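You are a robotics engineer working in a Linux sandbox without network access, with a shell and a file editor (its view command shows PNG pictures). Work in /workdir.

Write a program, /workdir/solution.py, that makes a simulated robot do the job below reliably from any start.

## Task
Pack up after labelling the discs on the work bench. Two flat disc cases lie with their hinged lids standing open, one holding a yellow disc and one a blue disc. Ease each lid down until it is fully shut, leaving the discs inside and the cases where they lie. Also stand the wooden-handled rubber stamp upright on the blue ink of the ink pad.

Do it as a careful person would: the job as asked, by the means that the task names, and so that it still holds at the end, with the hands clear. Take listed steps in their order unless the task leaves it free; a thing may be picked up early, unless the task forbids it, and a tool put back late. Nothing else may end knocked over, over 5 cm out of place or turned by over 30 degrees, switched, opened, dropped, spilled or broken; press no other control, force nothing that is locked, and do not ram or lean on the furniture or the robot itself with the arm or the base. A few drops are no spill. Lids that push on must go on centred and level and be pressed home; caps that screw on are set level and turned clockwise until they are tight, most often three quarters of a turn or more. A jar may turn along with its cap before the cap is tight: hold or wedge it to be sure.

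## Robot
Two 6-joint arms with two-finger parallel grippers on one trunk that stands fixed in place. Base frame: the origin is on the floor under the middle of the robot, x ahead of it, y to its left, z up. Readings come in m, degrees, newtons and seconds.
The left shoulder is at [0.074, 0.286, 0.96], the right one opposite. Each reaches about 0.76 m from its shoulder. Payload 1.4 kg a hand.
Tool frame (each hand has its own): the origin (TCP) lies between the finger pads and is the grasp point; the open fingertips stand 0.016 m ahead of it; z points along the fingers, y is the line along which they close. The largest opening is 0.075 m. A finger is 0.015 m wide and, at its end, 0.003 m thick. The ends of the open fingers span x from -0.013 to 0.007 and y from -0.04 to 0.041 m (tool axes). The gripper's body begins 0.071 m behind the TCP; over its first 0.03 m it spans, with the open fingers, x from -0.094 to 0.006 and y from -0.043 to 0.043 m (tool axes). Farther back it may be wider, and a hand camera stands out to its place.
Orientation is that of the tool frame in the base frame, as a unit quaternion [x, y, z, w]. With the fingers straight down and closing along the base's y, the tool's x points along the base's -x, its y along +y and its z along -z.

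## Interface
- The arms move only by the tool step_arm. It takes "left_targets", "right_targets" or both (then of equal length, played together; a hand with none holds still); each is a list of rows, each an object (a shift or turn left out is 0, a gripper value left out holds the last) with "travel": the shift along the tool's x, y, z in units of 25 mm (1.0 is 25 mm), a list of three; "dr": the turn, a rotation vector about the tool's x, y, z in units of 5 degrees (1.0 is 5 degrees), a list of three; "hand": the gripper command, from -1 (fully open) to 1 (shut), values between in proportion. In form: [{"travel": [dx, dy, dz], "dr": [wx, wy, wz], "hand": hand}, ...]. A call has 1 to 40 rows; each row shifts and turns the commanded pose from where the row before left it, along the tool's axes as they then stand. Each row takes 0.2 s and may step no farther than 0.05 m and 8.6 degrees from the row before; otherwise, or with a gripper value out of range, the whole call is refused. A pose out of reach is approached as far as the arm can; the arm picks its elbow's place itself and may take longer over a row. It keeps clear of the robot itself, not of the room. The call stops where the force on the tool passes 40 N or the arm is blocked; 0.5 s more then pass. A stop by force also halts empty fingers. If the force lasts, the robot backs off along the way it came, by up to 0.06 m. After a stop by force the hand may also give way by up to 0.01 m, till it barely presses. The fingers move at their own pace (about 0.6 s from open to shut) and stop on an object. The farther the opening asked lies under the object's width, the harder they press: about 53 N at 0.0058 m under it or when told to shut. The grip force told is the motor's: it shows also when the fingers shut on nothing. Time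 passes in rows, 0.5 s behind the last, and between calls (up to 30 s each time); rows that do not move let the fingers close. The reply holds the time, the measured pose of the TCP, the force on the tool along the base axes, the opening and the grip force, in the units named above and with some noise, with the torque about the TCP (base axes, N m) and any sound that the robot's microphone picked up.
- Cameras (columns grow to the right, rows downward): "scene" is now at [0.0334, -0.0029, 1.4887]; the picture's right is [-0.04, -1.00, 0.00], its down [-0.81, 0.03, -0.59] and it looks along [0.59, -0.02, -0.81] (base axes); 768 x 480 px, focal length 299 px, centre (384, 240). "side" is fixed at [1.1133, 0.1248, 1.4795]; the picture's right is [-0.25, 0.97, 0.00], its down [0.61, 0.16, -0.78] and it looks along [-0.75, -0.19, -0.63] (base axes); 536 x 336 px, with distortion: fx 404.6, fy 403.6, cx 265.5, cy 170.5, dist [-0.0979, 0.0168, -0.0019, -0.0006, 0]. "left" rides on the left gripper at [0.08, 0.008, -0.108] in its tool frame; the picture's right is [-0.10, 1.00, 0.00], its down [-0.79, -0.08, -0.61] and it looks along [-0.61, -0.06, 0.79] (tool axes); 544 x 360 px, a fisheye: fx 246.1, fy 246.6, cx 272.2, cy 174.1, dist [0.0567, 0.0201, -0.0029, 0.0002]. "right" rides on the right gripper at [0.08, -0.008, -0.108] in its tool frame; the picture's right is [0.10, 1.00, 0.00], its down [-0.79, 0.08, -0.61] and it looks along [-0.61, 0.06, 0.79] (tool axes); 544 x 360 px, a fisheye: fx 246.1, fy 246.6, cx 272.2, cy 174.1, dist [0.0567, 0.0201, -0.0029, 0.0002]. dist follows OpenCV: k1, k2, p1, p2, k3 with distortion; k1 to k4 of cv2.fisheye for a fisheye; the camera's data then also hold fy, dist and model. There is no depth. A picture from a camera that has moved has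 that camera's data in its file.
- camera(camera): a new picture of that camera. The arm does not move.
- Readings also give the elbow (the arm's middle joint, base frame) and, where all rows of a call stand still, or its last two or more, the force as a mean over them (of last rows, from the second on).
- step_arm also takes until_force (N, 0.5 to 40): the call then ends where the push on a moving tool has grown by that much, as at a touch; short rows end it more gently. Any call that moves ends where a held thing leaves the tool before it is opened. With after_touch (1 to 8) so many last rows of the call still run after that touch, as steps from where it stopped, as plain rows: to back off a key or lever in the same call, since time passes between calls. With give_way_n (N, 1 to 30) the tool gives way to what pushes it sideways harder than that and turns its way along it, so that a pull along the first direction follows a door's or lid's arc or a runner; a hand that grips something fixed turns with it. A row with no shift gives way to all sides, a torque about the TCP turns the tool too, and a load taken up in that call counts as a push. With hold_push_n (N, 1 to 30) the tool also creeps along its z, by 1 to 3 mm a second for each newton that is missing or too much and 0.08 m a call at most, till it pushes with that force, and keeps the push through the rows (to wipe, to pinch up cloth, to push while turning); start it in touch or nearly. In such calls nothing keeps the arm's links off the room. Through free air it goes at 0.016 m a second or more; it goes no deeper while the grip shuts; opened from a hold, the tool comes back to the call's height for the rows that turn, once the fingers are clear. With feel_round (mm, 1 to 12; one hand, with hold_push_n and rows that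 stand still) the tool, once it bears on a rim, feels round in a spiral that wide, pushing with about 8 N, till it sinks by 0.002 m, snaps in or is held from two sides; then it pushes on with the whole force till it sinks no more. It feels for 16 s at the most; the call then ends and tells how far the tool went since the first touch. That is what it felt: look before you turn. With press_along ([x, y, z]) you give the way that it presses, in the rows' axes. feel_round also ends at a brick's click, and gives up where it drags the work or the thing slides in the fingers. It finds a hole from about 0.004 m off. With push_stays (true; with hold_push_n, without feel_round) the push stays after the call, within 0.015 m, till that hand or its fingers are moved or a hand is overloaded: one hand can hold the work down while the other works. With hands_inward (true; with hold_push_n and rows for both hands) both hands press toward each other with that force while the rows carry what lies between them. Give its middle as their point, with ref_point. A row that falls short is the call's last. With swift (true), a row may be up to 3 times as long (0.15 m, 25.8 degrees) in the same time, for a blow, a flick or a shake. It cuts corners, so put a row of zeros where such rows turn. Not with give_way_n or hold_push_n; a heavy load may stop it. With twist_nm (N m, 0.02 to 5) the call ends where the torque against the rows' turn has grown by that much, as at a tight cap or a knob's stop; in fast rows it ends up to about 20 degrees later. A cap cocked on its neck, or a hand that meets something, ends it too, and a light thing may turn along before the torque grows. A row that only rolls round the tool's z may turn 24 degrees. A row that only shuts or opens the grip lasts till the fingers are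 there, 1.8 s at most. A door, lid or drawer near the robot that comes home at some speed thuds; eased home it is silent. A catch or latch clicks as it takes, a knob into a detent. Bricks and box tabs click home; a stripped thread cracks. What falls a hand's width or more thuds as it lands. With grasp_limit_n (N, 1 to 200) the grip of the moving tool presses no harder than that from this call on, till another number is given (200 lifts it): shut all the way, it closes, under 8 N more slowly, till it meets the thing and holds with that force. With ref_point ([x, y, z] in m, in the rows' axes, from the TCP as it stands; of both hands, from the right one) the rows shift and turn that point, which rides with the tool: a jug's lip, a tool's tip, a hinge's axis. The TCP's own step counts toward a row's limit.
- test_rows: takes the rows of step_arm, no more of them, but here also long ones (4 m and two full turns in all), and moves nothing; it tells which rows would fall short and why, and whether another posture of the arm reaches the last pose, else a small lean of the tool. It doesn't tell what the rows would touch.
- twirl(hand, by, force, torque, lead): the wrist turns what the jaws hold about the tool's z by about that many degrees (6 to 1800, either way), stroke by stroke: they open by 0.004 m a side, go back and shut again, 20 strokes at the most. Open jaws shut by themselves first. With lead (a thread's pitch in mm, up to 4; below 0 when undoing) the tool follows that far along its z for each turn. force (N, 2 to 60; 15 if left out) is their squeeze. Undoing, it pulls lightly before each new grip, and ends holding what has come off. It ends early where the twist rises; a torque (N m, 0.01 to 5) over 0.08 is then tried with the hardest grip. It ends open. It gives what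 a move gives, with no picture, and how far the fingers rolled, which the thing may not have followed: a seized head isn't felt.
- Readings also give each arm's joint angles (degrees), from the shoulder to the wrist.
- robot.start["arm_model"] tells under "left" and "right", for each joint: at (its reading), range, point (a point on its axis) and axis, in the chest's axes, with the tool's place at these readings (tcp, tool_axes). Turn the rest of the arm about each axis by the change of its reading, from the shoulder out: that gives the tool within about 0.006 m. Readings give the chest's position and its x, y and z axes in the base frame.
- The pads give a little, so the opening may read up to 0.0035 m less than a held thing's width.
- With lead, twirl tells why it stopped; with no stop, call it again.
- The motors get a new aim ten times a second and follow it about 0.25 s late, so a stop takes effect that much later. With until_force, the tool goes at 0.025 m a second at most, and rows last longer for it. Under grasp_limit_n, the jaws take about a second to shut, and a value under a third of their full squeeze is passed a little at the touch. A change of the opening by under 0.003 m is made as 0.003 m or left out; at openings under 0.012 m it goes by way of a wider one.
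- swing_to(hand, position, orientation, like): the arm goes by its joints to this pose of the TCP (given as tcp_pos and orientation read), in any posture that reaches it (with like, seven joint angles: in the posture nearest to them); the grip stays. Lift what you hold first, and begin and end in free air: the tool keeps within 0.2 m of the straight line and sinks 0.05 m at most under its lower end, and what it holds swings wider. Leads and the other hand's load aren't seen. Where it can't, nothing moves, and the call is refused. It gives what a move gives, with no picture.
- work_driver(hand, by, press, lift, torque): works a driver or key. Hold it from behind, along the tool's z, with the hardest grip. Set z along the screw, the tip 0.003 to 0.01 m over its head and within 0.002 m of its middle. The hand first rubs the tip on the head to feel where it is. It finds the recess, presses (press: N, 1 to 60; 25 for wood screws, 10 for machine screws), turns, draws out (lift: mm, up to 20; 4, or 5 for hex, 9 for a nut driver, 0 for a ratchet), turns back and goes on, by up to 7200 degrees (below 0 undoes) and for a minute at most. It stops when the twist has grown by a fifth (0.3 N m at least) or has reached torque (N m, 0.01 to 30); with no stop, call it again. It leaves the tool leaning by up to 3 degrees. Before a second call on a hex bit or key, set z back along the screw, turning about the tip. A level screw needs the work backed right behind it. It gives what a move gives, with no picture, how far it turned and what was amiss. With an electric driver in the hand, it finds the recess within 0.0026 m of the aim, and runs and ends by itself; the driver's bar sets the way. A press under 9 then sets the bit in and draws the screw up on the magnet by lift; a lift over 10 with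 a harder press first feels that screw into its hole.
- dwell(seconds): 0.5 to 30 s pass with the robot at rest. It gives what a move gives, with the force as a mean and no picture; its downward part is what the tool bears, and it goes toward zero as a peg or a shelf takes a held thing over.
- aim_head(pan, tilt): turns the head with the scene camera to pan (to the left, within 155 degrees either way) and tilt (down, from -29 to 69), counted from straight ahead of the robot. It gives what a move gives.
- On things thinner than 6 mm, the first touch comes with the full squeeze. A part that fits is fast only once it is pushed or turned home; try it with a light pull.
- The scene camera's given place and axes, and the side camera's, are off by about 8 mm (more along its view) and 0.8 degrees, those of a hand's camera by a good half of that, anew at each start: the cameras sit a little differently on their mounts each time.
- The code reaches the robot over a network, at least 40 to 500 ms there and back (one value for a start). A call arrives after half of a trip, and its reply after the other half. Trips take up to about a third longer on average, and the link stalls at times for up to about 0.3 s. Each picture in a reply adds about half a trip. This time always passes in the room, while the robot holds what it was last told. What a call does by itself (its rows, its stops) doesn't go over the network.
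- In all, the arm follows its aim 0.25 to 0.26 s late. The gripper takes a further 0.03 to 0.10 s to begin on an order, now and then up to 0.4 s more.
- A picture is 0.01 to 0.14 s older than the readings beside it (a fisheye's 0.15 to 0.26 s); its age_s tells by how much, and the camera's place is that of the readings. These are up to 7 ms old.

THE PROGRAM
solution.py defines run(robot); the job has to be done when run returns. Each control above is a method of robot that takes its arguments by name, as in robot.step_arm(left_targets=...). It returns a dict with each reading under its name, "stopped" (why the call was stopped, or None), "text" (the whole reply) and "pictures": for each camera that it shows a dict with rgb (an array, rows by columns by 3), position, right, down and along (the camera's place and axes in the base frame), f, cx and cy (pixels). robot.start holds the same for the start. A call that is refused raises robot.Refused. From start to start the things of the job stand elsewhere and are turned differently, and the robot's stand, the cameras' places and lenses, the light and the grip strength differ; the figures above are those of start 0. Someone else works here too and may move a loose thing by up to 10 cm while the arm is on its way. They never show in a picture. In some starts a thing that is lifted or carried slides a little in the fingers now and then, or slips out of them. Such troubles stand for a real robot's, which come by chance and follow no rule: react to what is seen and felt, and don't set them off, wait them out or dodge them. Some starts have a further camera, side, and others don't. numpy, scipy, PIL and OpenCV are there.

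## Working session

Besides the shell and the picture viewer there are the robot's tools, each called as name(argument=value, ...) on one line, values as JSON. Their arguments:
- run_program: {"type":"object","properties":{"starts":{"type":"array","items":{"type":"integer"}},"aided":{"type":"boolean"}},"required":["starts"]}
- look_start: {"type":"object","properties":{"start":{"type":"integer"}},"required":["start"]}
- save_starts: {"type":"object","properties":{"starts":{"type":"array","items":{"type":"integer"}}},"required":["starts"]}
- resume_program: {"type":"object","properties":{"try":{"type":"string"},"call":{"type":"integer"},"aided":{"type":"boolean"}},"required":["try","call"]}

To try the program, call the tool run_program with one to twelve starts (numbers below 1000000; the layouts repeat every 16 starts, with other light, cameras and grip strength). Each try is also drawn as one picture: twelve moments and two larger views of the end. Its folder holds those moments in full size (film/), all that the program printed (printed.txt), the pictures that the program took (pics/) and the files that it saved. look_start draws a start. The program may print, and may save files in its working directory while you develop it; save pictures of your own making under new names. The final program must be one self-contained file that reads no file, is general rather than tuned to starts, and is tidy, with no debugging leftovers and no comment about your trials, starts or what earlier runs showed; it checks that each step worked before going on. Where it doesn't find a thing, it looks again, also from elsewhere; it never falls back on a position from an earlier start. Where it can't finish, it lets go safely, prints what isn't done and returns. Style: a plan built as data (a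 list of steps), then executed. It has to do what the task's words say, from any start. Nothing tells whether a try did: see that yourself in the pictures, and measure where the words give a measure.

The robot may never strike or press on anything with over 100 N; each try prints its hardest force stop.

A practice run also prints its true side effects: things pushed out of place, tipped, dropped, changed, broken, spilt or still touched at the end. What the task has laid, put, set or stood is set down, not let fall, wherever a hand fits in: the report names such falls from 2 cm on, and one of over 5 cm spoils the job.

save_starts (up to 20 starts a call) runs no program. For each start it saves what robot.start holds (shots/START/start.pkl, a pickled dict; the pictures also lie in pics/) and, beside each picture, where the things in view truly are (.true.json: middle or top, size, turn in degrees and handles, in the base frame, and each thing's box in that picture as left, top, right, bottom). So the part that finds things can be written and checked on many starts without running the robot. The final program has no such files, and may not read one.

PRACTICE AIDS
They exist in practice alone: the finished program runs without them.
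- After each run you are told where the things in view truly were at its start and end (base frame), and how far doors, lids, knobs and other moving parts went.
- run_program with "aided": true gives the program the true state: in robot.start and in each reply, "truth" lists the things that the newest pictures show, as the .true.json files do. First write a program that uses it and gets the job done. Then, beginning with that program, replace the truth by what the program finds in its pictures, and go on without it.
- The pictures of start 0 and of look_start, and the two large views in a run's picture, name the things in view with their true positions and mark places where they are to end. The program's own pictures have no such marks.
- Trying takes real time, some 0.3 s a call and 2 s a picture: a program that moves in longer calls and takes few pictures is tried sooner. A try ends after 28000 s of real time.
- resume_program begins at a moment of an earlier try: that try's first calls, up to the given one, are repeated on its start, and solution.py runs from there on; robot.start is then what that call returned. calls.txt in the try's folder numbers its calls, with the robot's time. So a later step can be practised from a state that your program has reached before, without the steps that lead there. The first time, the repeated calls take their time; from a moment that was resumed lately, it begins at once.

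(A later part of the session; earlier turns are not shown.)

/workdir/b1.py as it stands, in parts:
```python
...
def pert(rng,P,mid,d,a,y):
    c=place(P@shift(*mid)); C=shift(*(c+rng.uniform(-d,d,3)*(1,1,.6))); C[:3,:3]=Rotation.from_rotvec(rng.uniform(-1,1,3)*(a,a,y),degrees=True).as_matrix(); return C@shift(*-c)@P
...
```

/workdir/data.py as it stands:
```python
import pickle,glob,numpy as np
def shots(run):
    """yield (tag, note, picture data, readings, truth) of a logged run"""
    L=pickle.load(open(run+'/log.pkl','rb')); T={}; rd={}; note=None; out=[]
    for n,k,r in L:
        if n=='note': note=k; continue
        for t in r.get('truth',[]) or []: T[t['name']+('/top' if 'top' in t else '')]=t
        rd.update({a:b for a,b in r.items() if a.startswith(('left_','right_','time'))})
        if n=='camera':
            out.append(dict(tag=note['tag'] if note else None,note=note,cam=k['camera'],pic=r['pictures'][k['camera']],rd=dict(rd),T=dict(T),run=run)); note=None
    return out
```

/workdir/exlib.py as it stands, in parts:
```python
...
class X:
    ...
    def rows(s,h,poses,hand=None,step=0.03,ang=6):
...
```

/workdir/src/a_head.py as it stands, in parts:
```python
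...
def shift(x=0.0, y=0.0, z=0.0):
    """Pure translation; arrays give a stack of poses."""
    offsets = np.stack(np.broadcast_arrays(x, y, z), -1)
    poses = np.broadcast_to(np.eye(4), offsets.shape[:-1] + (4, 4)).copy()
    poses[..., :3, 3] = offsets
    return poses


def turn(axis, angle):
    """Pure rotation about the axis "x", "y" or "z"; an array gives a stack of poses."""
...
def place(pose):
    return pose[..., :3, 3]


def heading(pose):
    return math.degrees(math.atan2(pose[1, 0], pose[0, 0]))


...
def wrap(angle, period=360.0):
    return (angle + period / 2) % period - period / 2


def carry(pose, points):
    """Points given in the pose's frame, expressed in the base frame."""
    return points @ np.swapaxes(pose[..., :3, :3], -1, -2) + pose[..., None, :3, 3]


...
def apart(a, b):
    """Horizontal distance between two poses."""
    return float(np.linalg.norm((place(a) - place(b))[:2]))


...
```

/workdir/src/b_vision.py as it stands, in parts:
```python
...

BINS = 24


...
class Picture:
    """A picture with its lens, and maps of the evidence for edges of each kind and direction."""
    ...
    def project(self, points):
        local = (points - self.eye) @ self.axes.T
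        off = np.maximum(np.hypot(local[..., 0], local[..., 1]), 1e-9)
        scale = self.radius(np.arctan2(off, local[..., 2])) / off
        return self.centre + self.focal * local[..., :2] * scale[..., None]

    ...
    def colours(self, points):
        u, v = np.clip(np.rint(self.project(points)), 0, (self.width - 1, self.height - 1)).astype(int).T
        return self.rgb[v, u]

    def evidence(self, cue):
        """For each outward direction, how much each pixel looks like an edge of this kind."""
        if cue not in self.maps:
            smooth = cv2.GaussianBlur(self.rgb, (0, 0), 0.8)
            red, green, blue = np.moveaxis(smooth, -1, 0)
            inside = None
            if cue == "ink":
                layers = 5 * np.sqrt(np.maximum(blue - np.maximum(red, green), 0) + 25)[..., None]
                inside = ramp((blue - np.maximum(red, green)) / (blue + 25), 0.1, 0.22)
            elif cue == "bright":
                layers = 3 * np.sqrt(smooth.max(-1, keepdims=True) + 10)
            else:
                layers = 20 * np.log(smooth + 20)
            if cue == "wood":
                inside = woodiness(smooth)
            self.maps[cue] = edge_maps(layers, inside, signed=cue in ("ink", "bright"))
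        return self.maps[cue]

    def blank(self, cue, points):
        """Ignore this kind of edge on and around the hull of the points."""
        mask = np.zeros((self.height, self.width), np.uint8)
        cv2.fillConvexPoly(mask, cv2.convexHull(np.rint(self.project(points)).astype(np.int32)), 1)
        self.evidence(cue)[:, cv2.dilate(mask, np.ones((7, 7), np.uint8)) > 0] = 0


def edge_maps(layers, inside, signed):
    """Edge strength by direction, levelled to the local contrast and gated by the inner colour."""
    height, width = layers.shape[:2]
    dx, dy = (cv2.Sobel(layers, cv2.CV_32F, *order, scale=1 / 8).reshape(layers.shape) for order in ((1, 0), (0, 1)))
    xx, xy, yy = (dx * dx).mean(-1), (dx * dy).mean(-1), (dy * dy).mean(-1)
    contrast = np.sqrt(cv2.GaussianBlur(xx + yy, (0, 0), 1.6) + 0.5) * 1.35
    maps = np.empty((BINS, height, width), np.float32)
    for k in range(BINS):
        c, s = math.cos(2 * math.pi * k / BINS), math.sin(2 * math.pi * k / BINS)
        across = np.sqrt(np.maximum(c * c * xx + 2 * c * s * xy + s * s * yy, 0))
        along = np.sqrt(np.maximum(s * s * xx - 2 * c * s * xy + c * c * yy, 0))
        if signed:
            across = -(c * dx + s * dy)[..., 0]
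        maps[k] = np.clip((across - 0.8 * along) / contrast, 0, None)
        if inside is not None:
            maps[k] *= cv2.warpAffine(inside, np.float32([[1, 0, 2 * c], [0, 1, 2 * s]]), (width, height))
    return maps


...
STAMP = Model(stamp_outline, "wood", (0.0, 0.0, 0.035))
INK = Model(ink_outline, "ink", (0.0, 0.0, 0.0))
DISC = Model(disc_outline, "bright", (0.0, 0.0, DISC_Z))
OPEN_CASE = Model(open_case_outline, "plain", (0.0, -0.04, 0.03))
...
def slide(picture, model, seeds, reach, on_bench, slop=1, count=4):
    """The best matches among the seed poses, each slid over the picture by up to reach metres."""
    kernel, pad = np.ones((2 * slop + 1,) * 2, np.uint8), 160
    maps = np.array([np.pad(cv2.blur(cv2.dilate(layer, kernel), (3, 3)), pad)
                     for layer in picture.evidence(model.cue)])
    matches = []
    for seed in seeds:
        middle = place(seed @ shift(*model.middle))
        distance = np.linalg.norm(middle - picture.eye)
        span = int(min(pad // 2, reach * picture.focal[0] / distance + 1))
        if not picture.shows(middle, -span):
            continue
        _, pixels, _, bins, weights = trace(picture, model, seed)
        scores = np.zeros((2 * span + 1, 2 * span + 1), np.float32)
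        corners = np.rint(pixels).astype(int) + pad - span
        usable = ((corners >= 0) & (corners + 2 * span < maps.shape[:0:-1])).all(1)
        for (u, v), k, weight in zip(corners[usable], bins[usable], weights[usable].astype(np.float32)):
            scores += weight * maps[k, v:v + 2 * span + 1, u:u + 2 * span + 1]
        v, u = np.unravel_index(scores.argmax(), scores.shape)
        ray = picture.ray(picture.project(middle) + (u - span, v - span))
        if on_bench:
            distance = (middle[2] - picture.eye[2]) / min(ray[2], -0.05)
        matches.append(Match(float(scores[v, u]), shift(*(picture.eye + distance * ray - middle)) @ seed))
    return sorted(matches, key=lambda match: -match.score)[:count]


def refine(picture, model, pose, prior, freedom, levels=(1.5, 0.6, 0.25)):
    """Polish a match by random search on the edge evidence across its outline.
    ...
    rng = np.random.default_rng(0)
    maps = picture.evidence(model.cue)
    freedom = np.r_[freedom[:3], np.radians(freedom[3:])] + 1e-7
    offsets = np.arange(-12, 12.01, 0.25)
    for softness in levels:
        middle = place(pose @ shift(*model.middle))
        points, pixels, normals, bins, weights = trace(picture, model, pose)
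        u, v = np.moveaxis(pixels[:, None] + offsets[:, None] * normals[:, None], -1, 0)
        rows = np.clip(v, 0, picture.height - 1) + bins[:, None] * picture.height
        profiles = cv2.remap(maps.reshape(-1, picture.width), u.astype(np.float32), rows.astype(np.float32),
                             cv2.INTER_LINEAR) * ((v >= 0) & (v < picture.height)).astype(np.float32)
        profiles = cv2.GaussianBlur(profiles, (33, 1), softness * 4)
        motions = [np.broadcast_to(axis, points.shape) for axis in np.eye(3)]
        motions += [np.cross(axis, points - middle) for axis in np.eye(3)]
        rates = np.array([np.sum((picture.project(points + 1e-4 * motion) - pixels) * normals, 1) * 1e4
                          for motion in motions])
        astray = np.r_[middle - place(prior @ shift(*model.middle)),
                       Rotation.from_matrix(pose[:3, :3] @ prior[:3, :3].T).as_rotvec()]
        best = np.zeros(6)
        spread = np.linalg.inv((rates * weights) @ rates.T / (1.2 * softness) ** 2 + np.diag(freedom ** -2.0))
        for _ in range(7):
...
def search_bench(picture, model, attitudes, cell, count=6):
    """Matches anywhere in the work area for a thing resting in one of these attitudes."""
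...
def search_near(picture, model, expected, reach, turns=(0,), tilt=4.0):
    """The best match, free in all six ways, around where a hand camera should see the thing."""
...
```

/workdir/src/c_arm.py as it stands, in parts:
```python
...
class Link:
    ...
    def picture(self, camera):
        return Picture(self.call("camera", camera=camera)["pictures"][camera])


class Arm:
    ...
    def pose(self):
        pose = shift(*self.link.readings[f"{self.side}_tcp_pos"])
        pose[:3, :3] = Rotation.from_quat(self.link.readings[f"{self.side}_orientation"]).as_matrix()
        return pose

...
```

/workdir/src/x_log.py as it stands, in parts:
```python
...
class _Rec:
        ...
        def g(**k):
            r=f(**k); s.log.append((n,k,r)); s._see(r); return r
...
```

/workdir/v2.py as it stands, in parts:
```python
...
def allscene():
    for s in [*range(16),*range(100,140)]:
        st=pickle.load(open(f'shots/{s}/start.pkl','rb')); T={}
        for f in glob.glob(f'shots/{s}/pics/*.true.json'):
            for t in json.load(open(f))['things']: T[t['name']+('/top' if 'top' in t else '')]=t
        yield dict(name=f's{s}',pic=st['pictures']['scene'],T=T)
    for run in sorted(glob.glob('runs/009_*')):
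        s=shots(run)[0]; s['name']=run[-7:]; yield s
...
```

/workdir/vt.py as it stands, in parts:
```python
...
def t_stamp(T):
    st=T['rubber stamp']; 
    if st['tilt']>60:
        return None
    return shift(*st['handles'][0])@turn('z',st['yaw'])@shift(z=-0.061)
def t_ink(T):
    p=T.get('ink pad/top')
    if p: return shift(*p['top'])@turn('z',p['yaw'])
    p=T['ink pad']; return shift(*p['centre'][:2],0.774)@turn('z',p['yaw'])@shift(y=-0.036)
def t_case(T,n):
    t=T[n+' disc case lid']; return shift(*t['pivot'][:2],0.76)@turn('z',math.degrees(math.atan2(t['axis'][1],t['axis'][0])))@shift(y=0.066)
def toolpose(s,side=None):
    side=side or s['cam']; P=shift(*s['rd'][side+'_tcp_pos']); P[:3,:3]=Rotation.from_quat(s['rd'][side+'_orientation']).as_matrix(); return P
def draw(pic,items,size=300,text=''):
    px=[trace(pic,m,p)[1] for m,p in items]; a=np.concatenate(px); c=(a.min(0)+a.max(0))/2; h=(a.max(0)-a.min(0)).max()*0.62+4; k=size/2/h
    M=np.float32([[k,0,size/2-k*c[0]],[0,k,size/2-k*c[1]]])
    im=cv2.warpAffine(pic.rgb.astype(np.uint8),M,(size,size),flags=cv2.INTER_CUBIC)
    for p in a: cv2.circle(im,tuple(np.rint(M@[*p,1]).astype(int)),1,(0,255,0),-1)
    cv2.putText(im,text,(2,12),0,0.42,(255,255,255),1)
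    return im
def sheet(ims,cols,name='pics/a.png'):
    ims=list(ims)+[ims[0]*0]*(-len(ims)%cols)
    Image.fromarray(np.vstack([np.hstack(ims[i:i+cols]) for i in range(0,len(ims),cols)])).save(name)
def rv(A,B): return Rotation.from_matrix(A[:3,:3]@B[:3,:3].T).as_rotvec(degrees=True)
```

```bash
cd /workdir && python3 - <<'E'
p='src/b_vision.py'; s=open(p).read()
a=s.index('    def blank('); b=s.index('def edge_maps')
s=s[:a]+'''    def blank(self, cue, points):
        """Take the evidence for this kind of edge as unknown on and around the points' hull."""
        mask = np.zeros((self.height, self.width), np.uint8)
        cv2.fillConvexPoly(mask, cv2.convexHull(np.rint(self.project(points)).astype(np.int32)), 1)
        self.evidence(cue)[:, cv2.dilate(mask, np.ones((9, 9), np.uint8)) > 0] = UNSEEN


'''+s[b:]
s=s.replace('BINS = 24\n','BINS = 24      # directions that edges are sorted into\nUNSEEN = 0.25  # evidence for an edge that is hidden or outside the picture\n')
s=s.replace('np.pad(cv2.blur(cv2.dilate(layer, kernel), (3, 3)), pad)','np.pad(cv2.blur(cv2.dilate(layer, kernel), (3, 3)), pad, constant_values=UNSEEN)')
a=s.index('        rows = np.clip(v, 0'); b=s.index('        profiles = cv2.GaussianBlur')
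s=s[:a]+'''        rows = np.clip(v, 0, picture.height - 1) + bins[:, None] * picture.height
        profiles = cv2.remap(maps.reshape(-1, picture.width), u.astype(np.float32), rows.astype(np.float32),
                             cv2.INTER_LINEAR)
        profiles[(u < 0) | (u > picture.width - 1) | (v < 0) | (v > picture.height - 1)] = UNSEEN
'''+s[b:]
open(p,'w').write(s)
E
cat > b3.py <<'E'
from b1 import *
import vt
from itertools import product
BL=np.array(list(product((-.031,.031),(-.015,.015),(0,.015)))); HN=np.array([(r*np.cos(a),r*np.sin(a),z) for r,z in((.009,.015),(.016,.061),(.008,.078)) for a in np.arange(0,6.3,.8)])
def test(x):
    (s,n),(sc,P)=x; tr=t_stamp(s['T']); ti=t_ink(s['T'])
    if n!='INK' or tr is None or 'start4' in s['run']: return []
    pic=Picture(s['pic']); rng=np.random.default_rng(len(s['tag'])+int(sc*1000)); out=[]
    sm=search_near(pic,STAMP,tr,0.025,(0,),tilt=6).pose
    pic.blank('ink',carry(sm,BL)); pic.blank('ink',carry(sm,HN))
    z=toolpose(s)[:3,2].copy(); z[2]=0; z/=np.linalg.norm(z); F=np.array([z,np.cross((0,0,1),z),(0,0,1)])
    for i in range(4):
        m=search_near(pic,INK,pert(rng,ti,INK.middle,.018,0,3),0.03,(-6,0,6))
        rel=np.linalg.inv(m.pose)@sm@shift(z=.039); true=np.linalg.inv(ti)@shift(*s['T']['rubber stamp']['centre'])
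        e=F@ti[:3,:3]@(place(rel)-place(true))*1000
        out.append((s['run'][-11:],s['tag'],e,m.score,F@rv(m.pose,ti),draw(pic,[(STAMP,sm),(INK,m.pose)],256,s['run'][-7:]+' %.2f'%(m.score))))
    return [max(out,key=lambda o:np.linalg.norm(o[2]))+(np.array([np.linalg.norm(o[2]) for o in out]),)]
if __name__=='__main__':
    cv2.setNumThreads(1); R=sum(Pool(2).map(test,pickle.load(open('B.pkl','rb'))),[])
    for r in R: print(*r[:3],'%.2f'%r[3],r[4],r[6])
    R.sort(key=lambda r:-np.linalg.norm(r[2])); sheet([r[5] for r in R[:12]],6)
E
time OMP_NUM_THREADS=1 python3 b3.py
```

```text
/009_start1 before [ 3.8 -2.4 -3.6] 0.41 [ 0.1 -1.5 -3.7] [2.1 3.9 3.8 5.7]
/009_start1 over [ 6.3 -1.7 -2.4] 0.54 [-0.  -4.2 -3.7] [6.8 6.9 1.8 6.1]
/009_start1 down [0.1 0.2 0.5] 0.70 [ 2.1 -2.5 -3.8] [0.5 0.5 0.5 0.5]
/009_start1 after [ 1.4  0.2 -0.3] 0.70 [ 2.  -1.8 -3.5] [1.3 1.4 1.4 1.4]
009_start10 before [ 8.6  8.7 -8. ] 0.67 [ 1.8  0.2 -2.9] [13.4 14.6  9.4 10.6]
009_start10 over [-0.3  2.5  2.8] 0.64 [ 3.6 -2.3 -2.4] [3.8 3.8 3.8 3.7]
009_start10 down [-1.4  0.6  2.8] 0.63 [ 3.3 -1.9 -3.1] [2.9 3.  2.9 3.1]
009_start10 after [-2.7  1.2  4.2] 0.63 [ 3.8 -2.3 -2.4] [5.  5.1 4.7 5.1]
009_start12 before [ 4.3 -2.1 -4.1] 0.40 [-2.9  1.3  2.4] [4.6 4.9 6.3 3.2]
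009_start12 over [-2.3 -1.7  2.7] 0.69 [-3.7 -0.3  2.6] [3.9 3.9 3.9 3.8]
009_start12 down [-2.4  1.7  1. ] 0.38 [-2.9  0.3  2.3] [3.1 2.5 2.9 2.8]
009_start12 after [ 5.1 -0.9 -0.5] 0.50 [-3.3 -0.   2.5] [5.2 4.9 5.1 4.6]
/009_start3 before [ 2.   2.2 -1. ] 0.65 [ 2.2 -2.5  0.3] [3.  3.1 2.3 3.1]
/009_start3 over [-2.7 -1.6  0.7] 0.54 [ 0.5  0.6 -0.4] [3.2 2.9 2.7 3.1]
/009_start3 down [-0.5  1.   0.7] 0.56 [ 1.5 -2.3 -1.2] [1.1 1.1 1.  1.3]
/009_start3 after [ 2.3 -0.3 -1.3] 0.57 [ 0.8 -0.6 -1.7] [2.6 1.3 2.4 1.8]
/009_start5 before [ 1.5 -3.  -0.1] 0.68 [-1.2  1.2 -0.4] [3.3 2.9 2.7 2.9]
/009_start5 over [ 2.  -0.9 -0.2] 0.51 [-0.6  1.1  1.1] [2.2 2.  1.9 2. ]
/009_start5 down [-21.6  -6.2   1.1] 0.35 [-1.3  3.6  1. ] [ 0.3  0.3  0.3 22.5]
/009_start5 after [ 2.9  0.2 -0.6] 0.60 [-0.3  1.1  1.3] [2.8 3.  2.4 2.4]
/009_start7 before [ 4.6  5.5 -3.3] 0.62 [ 0.1 -0.5  1.9] [6.7 4.9 4.8 7.9]
/009_start7 over [-1.5  4.   1. ] 0.55 [ 1.8 -0.5  2.7] [4.4 4.3 4.3 4.2]
/009_start7 down [0.4 1.6 0.6] 0.58 [ 0.9 -1.5  2. ] [1.7 1.7 1.8 1.7]
/009_start7 after [4.6 1.  0.3] 0.61 [ 1.1 -1.7  2.2] [4.1 3.6 4.3 4.7]
/006_start6 before [ 22.8  -6.9 -10.6] 0.37 [ 1.4 -0.  -3.8] [26.1 16.3  9.7 16.6]
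/006_start6 over [-0.4 -0.9 -0.1] 0.61 [ 1.8 -2.4 -1.7] [0.9 0.9 1.  0.7]
/006_start6 down [11.2 -4.7 -0.3] 0.32 [-1.5 -2.7 -2. ] [12.2  2.2  2.3  2. ]
/006_start6 after [ 7.2 -0.  -1.8] 0.64 [ 2.3 -2.3 -1.8] [7.4 6.4 6.7 6.5]
real	0m14.771s
user	0m21.827s
sys	0m3.086s
```

View /workdir/pics/a.png

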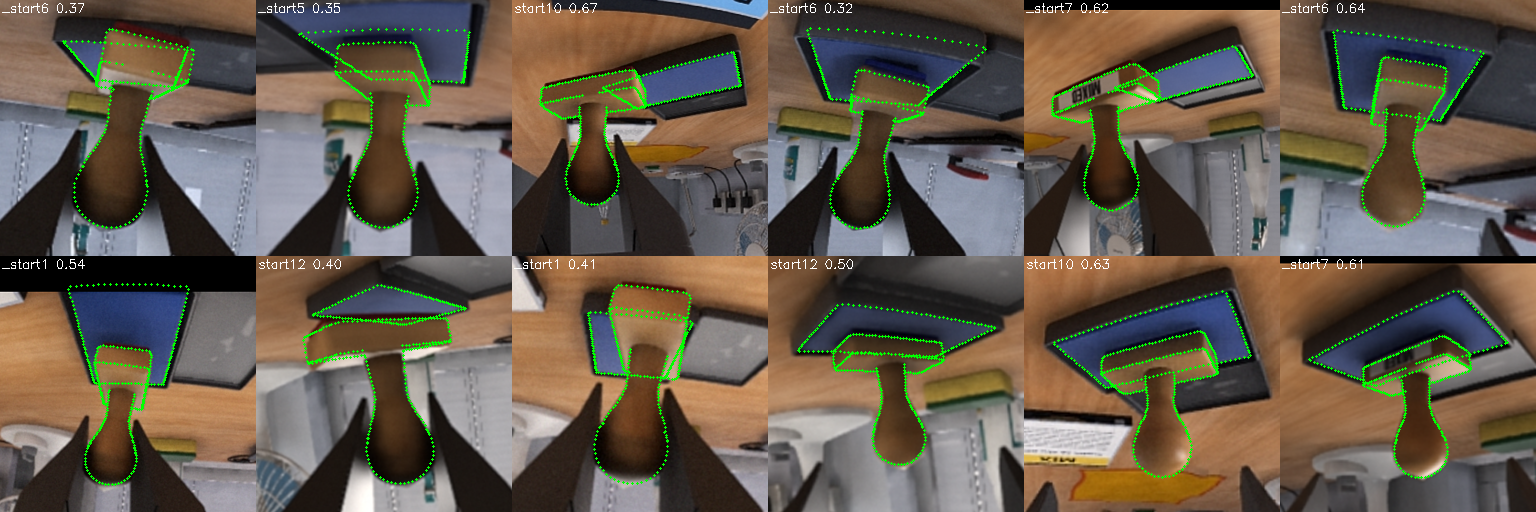

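```bash
cd /workdir && sed -i 's|inside = ramp((blue - np.maximum(red, green)) / (blue + 25), 0.1, 0.22)|inside = ramp((blue - np.maximum(red, green)) / (blue + 25), 0.05, 0.15)|' src/b_vision.py && cat > v16.py <<'E'
from v2 import *
ims=[]
ring=np.array([(r*np.cos(a),r*np.sin(a),.005) for r in(.035,.05) for a in np.arange(0,6.28,.3)])
for s in list(allscene())[::2]+list(allscene())[57::2]:
    pic=Picture(s['pic']); T=s['T']
    ms=search_bench(pic,DISC,[np.eye(4)],0.08,count=12); u=[]
    for m in ms:
        if all(apart(m.pose,x.pose)>0.05 for x in u) and m.score>0.45: u.append(m)
    o=s['name']
    for m in u:
        c=np.median(pic.colours(carry(m.pose,ring)),0); t=time.time()
        cs=slide(pic,OPEN_CASE,m.pose@turn('z',np.arange(0,360,6.)),0.003,True,count=60)
        rs=sorted([refine(pic,OPEN_CASE,k.pose,k.pose,(.004,.004,0,0,0,8)) for k in cs[:3]+[k for k in cs if abs(wrap(heading(k.pose)-heading(cs[0].pose)))>40][:2]],key=lambda m:-m.score)
        oth=max(k.score for k in rs if abs(wrap(heading(k.pose)-heading(rs[0].pose)))>30)
        o+=f' | {m.score:.2f} {c} h {heading(rs[0].pose):.0f} {rs[0].score:.2f} {oth:.2f}'
        if s['name'][0]!='s' or 'art' in s['name']: ims.append(draw(pic,[(OPEN_CASE,rs[0].pose)],250))
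    if len(u)>1 or '10' in o[:4]: print(o)
for run in sorted(glob.glob('runs/009_*'))[:5]:
    for s in shots(run):
        if s['tag'] in('lid_hover','lid_start'):
            pic=Picture(s['pic']); tr=t_case(s['T'],s['note']['case'])
            m=search_near(pic,OPEN_CASE,shift(.01,-.01,0)@tr,0.03); f=search_near(pic,OPEN_CASE,shift(.05,.05,0)@tr,0.03); g=search_near(pic,OPEN_CASE,shift(-.02,-.07,0)@tr,0.03)
            print(run[-7:],s['tag'],'%.2f %.2f %.2f'%(m.score,f.score,g.score),1000*(place(m.pose)-place(tr)),rv(m.pose,tr))
            if len(ims)<24: ims.append(draw(pic,[(OPEN_CASE,m.pose)],250,'%.2f'%m.score))
sheet(ims,6)
E
time python3 v16.py
```

```text
s4 | 0.88 [176.5 153.5  59. ] h 0 0.67 0.54 | 0.74 [ 75.  113.5 165. ] h 1 0.62 0.53
s10 | 0.94 [206.5 172.   61.5] h 1 0.68 0.56
s100 | 0.87 [244.  209.5  78. ] h 1 0.67 0.56 | 0.64 [137.  191.5 246. ] h 1 0.58 0.48
s102 | 0.91 [212.5 184.   76. ] h 1 0.65 0.54
s104 | 0.92 [192. 168.  68.] h 1 0.68 0.55
s106 | 0.91 [189.  165.5  65. ] h 1 0.68 0.55
s108 | 0.77 [217.  190.   78.5] h 1 0.59 0.53
s110 | 0.86 [172. 141.  47.] h 0 0.67 0.50
s124 | 0.90 [221.5 188.   76.5] h 1 0.65 0.52 | 0.54 [ 83.5 114.5 151. ] h 2 0.53 0.44
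s126 | 0.92 [223.5 189.5  72. ] h 1 0.69 0.54 | 0.73 [120.5 170.5 216.5] h 1 0.63 0.51
_start1 | 0.91 [164.  217.  254.5] h 1 0.74 0.59 | 0.88 [251.  215.5  80.5] h 1 0.71 0.52
start12 | 0.89 [204.5 171.   60. ] h 1 0.64 0.53 | 0.87 [ 93.  141.5 192.5] h -1 0.66 0.54
_start3 | 0.91 [214.5 183.5  75.5] h 1 0.69 0.53 | 0.89 [190.  232.5 255. ] h -0 0.68 0.51
_start5 | 0.90 [189.  146.5  49. ] h 1 0.68 0.55 | 0.87 [ 90.  130.  170.5] h 1 0.68 0.54
start10 | 0.95 [199.  163.5  56. ] h 1 0.70 0.58 | 0.91 [171.5 213.5 245. ] h 0 0.72 0.59
_start2 | 0.82 [255. 250. 116.] h 1 0.64 0.51 | 0.77 [212.5 255.  255. ] h 1 0.66 0.53
_start4 | 0.90 [ 86. 138. 199.] h 1 0.70 0.58 | 0.88 [179.5 155.5  60. ] h 0 0.68 0.51
_start7 | 0.88 [230.  192.5  78. ] h 1 0.70 0.59 | 0.84 [154.5 206.5 248. ] h 0 0.70 0.55
_start1 lid_hover 0.61 0.44 0.30 [  6.1 -11.8  -9.9] [-0.1 -2.2 -3.3]
_start1 lid_start 0.58 0.36 0.33 [  5.4 -12.6 -12.7] [-4.4 -0.6 -2.5]
_start1 lid_hover 0.39 0.37 0.00 [  6.2 -20.2   9.8] [-1.9 -2.6 -0.5]
_start1 lid_start 0.53 0.35 0.29 [  3.9 -16.5   8.2] [-2.2 -2.6 -0.2]
start10 lid_hover 0.62 0.57 0.30 [19.1 -6.4  8.1] [-0.1 -3.6 -0.6]
start10 lid_start 0.58 0.57 0.28 [ 13.3 -10.5   8.3] [ 1.1 -3.9 -0.8]
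start10 lid_hover 0.43 0.43 0.23 [10.4  0.4  6.7] [ 0.9  0.5 -4. ]
start10 lid_start 0.59 0.45 0.21 [11.9 -2.   6.6] [ 0.9  1.1 -3.1]
start12 lid_hover 0.64 0.50 0.31 [ -0.4  -3.4 -11.1] [0.7 0.8 1.6]
start12 lid_start 0.60 0.37 0.36 [  1.2 -14.    1.8] [-1.8  0.9  1.3]
start12 lid_hover 0.46 0.39 0.29 [-0.8 -7.5  5.6] [-2.1 -0.8  3.1]
start12 lid_start 0.52 0.45 0.30 [ 2.3 -0.  -0.6] [-1.2 -0.9  2.6]
_start2 lid_hover 0.65 0.37 0.31 [-1.1 -4.6 -1.3] [-1.7 -2.4  2.8]
_start2 lid_start 0.57 0.34 0.39 [-5.9 -7.  -1.7] [-1.1 -2.5  2.7]
_start2 lid_hover 0.34 0.31 0.00 [ -0.6 -25.2  17.8] [-3.  -3.   1.1]
_start2 lid_start 0.38 0.32 0.25 [ -7.4 -12.7   5.7] [ 1.1 -4.4  1. ]
_start3 lid_hover 0.67 0.46 0.32 [ 5.7 -9.1 -2.1] [-1.5 -1.3  0.8]
_start3 lid_start 0.58 0.34 0.34 [  4.4 -11.9   0.5] [-0.6 -0.9  1.2]
_start3 lid_hover 0.48 0.43 0.30 [ -1.3 -20.    8.9] [-1.6 -1.7 -1.4]
_start3 lid_start 0.58 0.47 0.31 [ -1.7 -16.4   7.7] [-1.6 -0.9 -0.6]
real	0m29.569s
user	0m27.104s
sys	0m2.532s
```

View /workdir/pics/a.png

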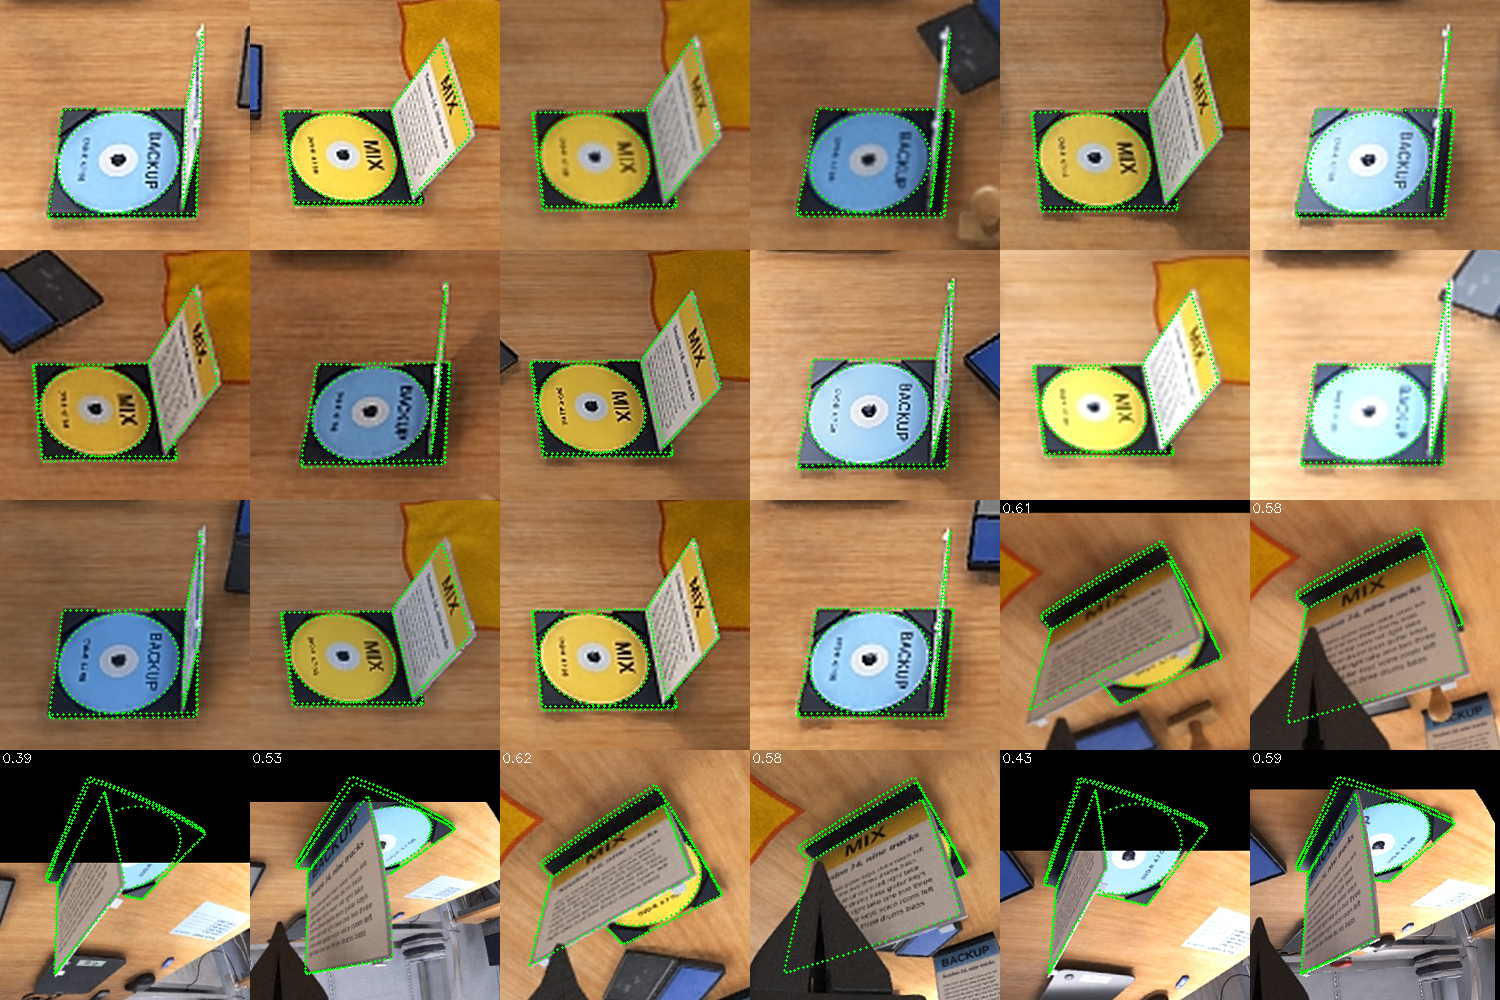

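```bash
cd /workdir && cat > c1.py <<'E'
from vt import *
for run in ['runs/009_start1','runs/009_start3','runs/009_start7','runs/009_start10','runs/009_start12','runs/009_start5']:
    L=pickle.load(open(run+'/log.pkl','rb')); on=False; T={}; z0=None; o=[]; cmd=0
    for n,k,r in L:
        for t in r.get('truth',[]) or []: T[t['name']]=t
        if n=='step_arm':
            side=[a for a in k if a.endswith('targets')][0].split('_')[0]; p=np.array(r[side+'_tcp_pos'])
            if on:
                cmd+=4; o.append(f"{cmd}:{1000*(z0[2]-p[2]):.0f}/{1000*(T['rubber stamp']['foot_top_z'][0]-.774):.0f}/F{r[side+'_force'][2]:.0f}/x{1000*T['rubber stamp']['centre'][0]-x0:.0f}")
            else: z0=p; x0=1000*T['rubber stamp']['centre'][0]; h0=1000*(T['rubber stamp']['foot_top_z'][0]-.774); f0=r[side+'_force'][2]
        if n=='note' and k['tag']=='over_s': on=True
        if n=='note' and k['tag']=='down': break
    print(run[-7:],'h0 %.0f F0 %.0f'%(h0,f0),' '.join(o))
E
python3 c1.py; cat runs/009_start3/rep.txt; python3 - <<'E'
import pickle
L=pickle.load(open('/workdir/runs/009_start3/log.pkl','rb'))
r=[r for n,k,r in L if n=='step_arm'][-3]; print(r.keys()); print(r['text'][:200])
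E
```

```text
_start1 h0 19 F0 2 4:2/17/F1/x0 8:5/14/F2/x0 12:8/11/F1/x0 16:12/7/F1/x1 20:16/3/F2/x1 24:20/0/F2/x1 28:20/0/F2/x2 32:20/0/F4/x3 36:20/0/F5/x4
_start3 h0 18 F0 -0 4:4/14/F-0/x-1 8:6/12/F0/x0 12:9/10/F0/x1 16:13/6/F0/x1 20:16/3/F1/x1 24:19/0/F2/x2 28:19/0/F2/x4 32:19/0/F4/x5 36:20/0/F4/x6
_start7 h0 19 F0 -0 4:2/17/F2/x0 8:7/12/F1/x-1 12:7/12/F1/x1 16:13/7/F1/x1 20:15/4/F1/x2 24:19/0/F2/x2 28:20/0/F1/x4 32:20/0/F3/x5 36:20/0/F3/x7
start10 h0 21 F0 0 4:-0/21/F1/x2 8:4/17/F2/x1 12:7/14/F2/x2 16:13/8/F1/x1 20:17/4/F1/x1 24:20/1/F0/x1 28:21/0/F3/x2 32:21/0/F3/x3 36:22/0/F4/x4
start12 h0 24 F0 1 4:2/23/F1/x0 8:8/16/F-0/x-1 12:10/15/F2/x0 16:15/9/F2/x0 20:16/8/F1/x1 24:20/5/F2/x1 28:23/1/F1/x1 32:25/0/F2/x2 36:25/0/F2/x3 40:26/-1/F3/x5
_start5 h0 21 F0 -1 4:4/17/F1/x0 8:6/16/F0/x0 12:10/11/F-0/x1 16:14/7/F0/x1 20:16/6/F1/x3 24:20/2/F2/x3 28:21/0/F2/x4 32:22/0/F2/x5 36:21/0/F2/x7 40:22/0/F3/x9
pre 59.0 knob_in_tool [ 9.1  0.6 87.2] tilt 0 foot 0.76 gap 0.0745 lag [1.4 0.4 0.6] F [-0.5, 0.8, 1.0] [] el 148.3
pre 62.4 knob_in_tool [ 1.3  0.5 33.7] tilt 0 foot 0.76 gap 0.0745 lag [1.3 0.4 1.6] F [1.9, 1.0, 1.6] [] el 150.5
pre 67.8 knob_in_tool [-5.6  0.4 -3.4] tilt 0 foot 0.76 gap 0.0745 lag [ 1.  -0.6  2.1] F [2.0, 0.7, 0.9] [] el 149.8
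grip 71.1 knob_in_tool [-6.6  5.4 -3.6] tilt 4 foot 0.76 gap 0.0295 lag [ 1.4 -1.6  2.2] F [-0.7, 1.3, 0.5] [] el 149.9
lifted 74.5 knob_in_tool [-5.8  5.2 -2.6] tilt 5 foot 0.793 gap 0.0295 lag [-3.3  2.5 -5.8] F [0.6, 0.1, -2.4] [] el 145.5
before0 78.1 knob_in_tool [-6.9  2.9 -2.5] tilt 4 foot 0.795 gap 0.0295 lag [-4.3  0.7  1. ] F [-6.6, 2.9, -0.7] [] el 99.5
before 79.1 knob_in_tool [-6.8  2.7 -2.3] tilt 4 foot 0.795 gap 0.0295 lag [-4.2  0.9  1.2] F [-3.8, 1.8, 0.3] [] el 99.4
over0 81.3 knob_in_tool [-6.8  2.3 -1.7] tilt 4 foot 0.796 gap 0.0295 lag [-2.1 -0.4  2.6] F [-11.0, 4.0, -0.8] [] el 65.3
over 83.6 knob_in_tool [-6.3  2.3 -0.8] tilt 4 foot 0.792 gap 0.0295 lag [-2.3 -0.6  2.5] F [-6.4, 2.2, -0.4] [] el 64.6
down 94.5 knob_in_tool [-7.7  3.  -1.8] tilt 3 foot 0.774 gap 0.0295 lag [ 4.2 -3.8 18.7] F [0.1, 0.2, 3.6] [] el 66.1
open 97.1 knob_in_tool [-4.4  0.4 -1.5] tilt 0 foot 0.774 gap 0.0749 lag [ 4.4 -4.2 20.3] F [1.2, -1.2, 1.4] [] el 66.0
dict_keys(['stopped', 'text', 'time_s', 'left_tcp_pos', 'left_orientation', 'left_force', 'left_mean force', 'left_torque', 'left_finger_gap', 'left_finger_force', 'left_joint angles', 'left_elbow', 'right_tcp_pos', 'right_orientation', 'right_force', 'right_mean force', 'right_torque', 'right_finger_gap', 'right_finger_force', 'right_joint angles', 'right_elbow', "left joints allow a turn about the tool's z of", 'chest position', 'chest axes', 'head pan, tilt', 'truth', 'pictures'])
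time_s: 97.1
left_tcp_pos: [0.5786, -0.0135, 0.8308]
left_orientation: [0.446, 0.806, -0.181, 0.344]
left_force: [1.2, -1.2, 1.4]
left_mean force: [1.88, -1.1, 0.29]
left_torque: [0.01, 0.03, 0.05]
le
```

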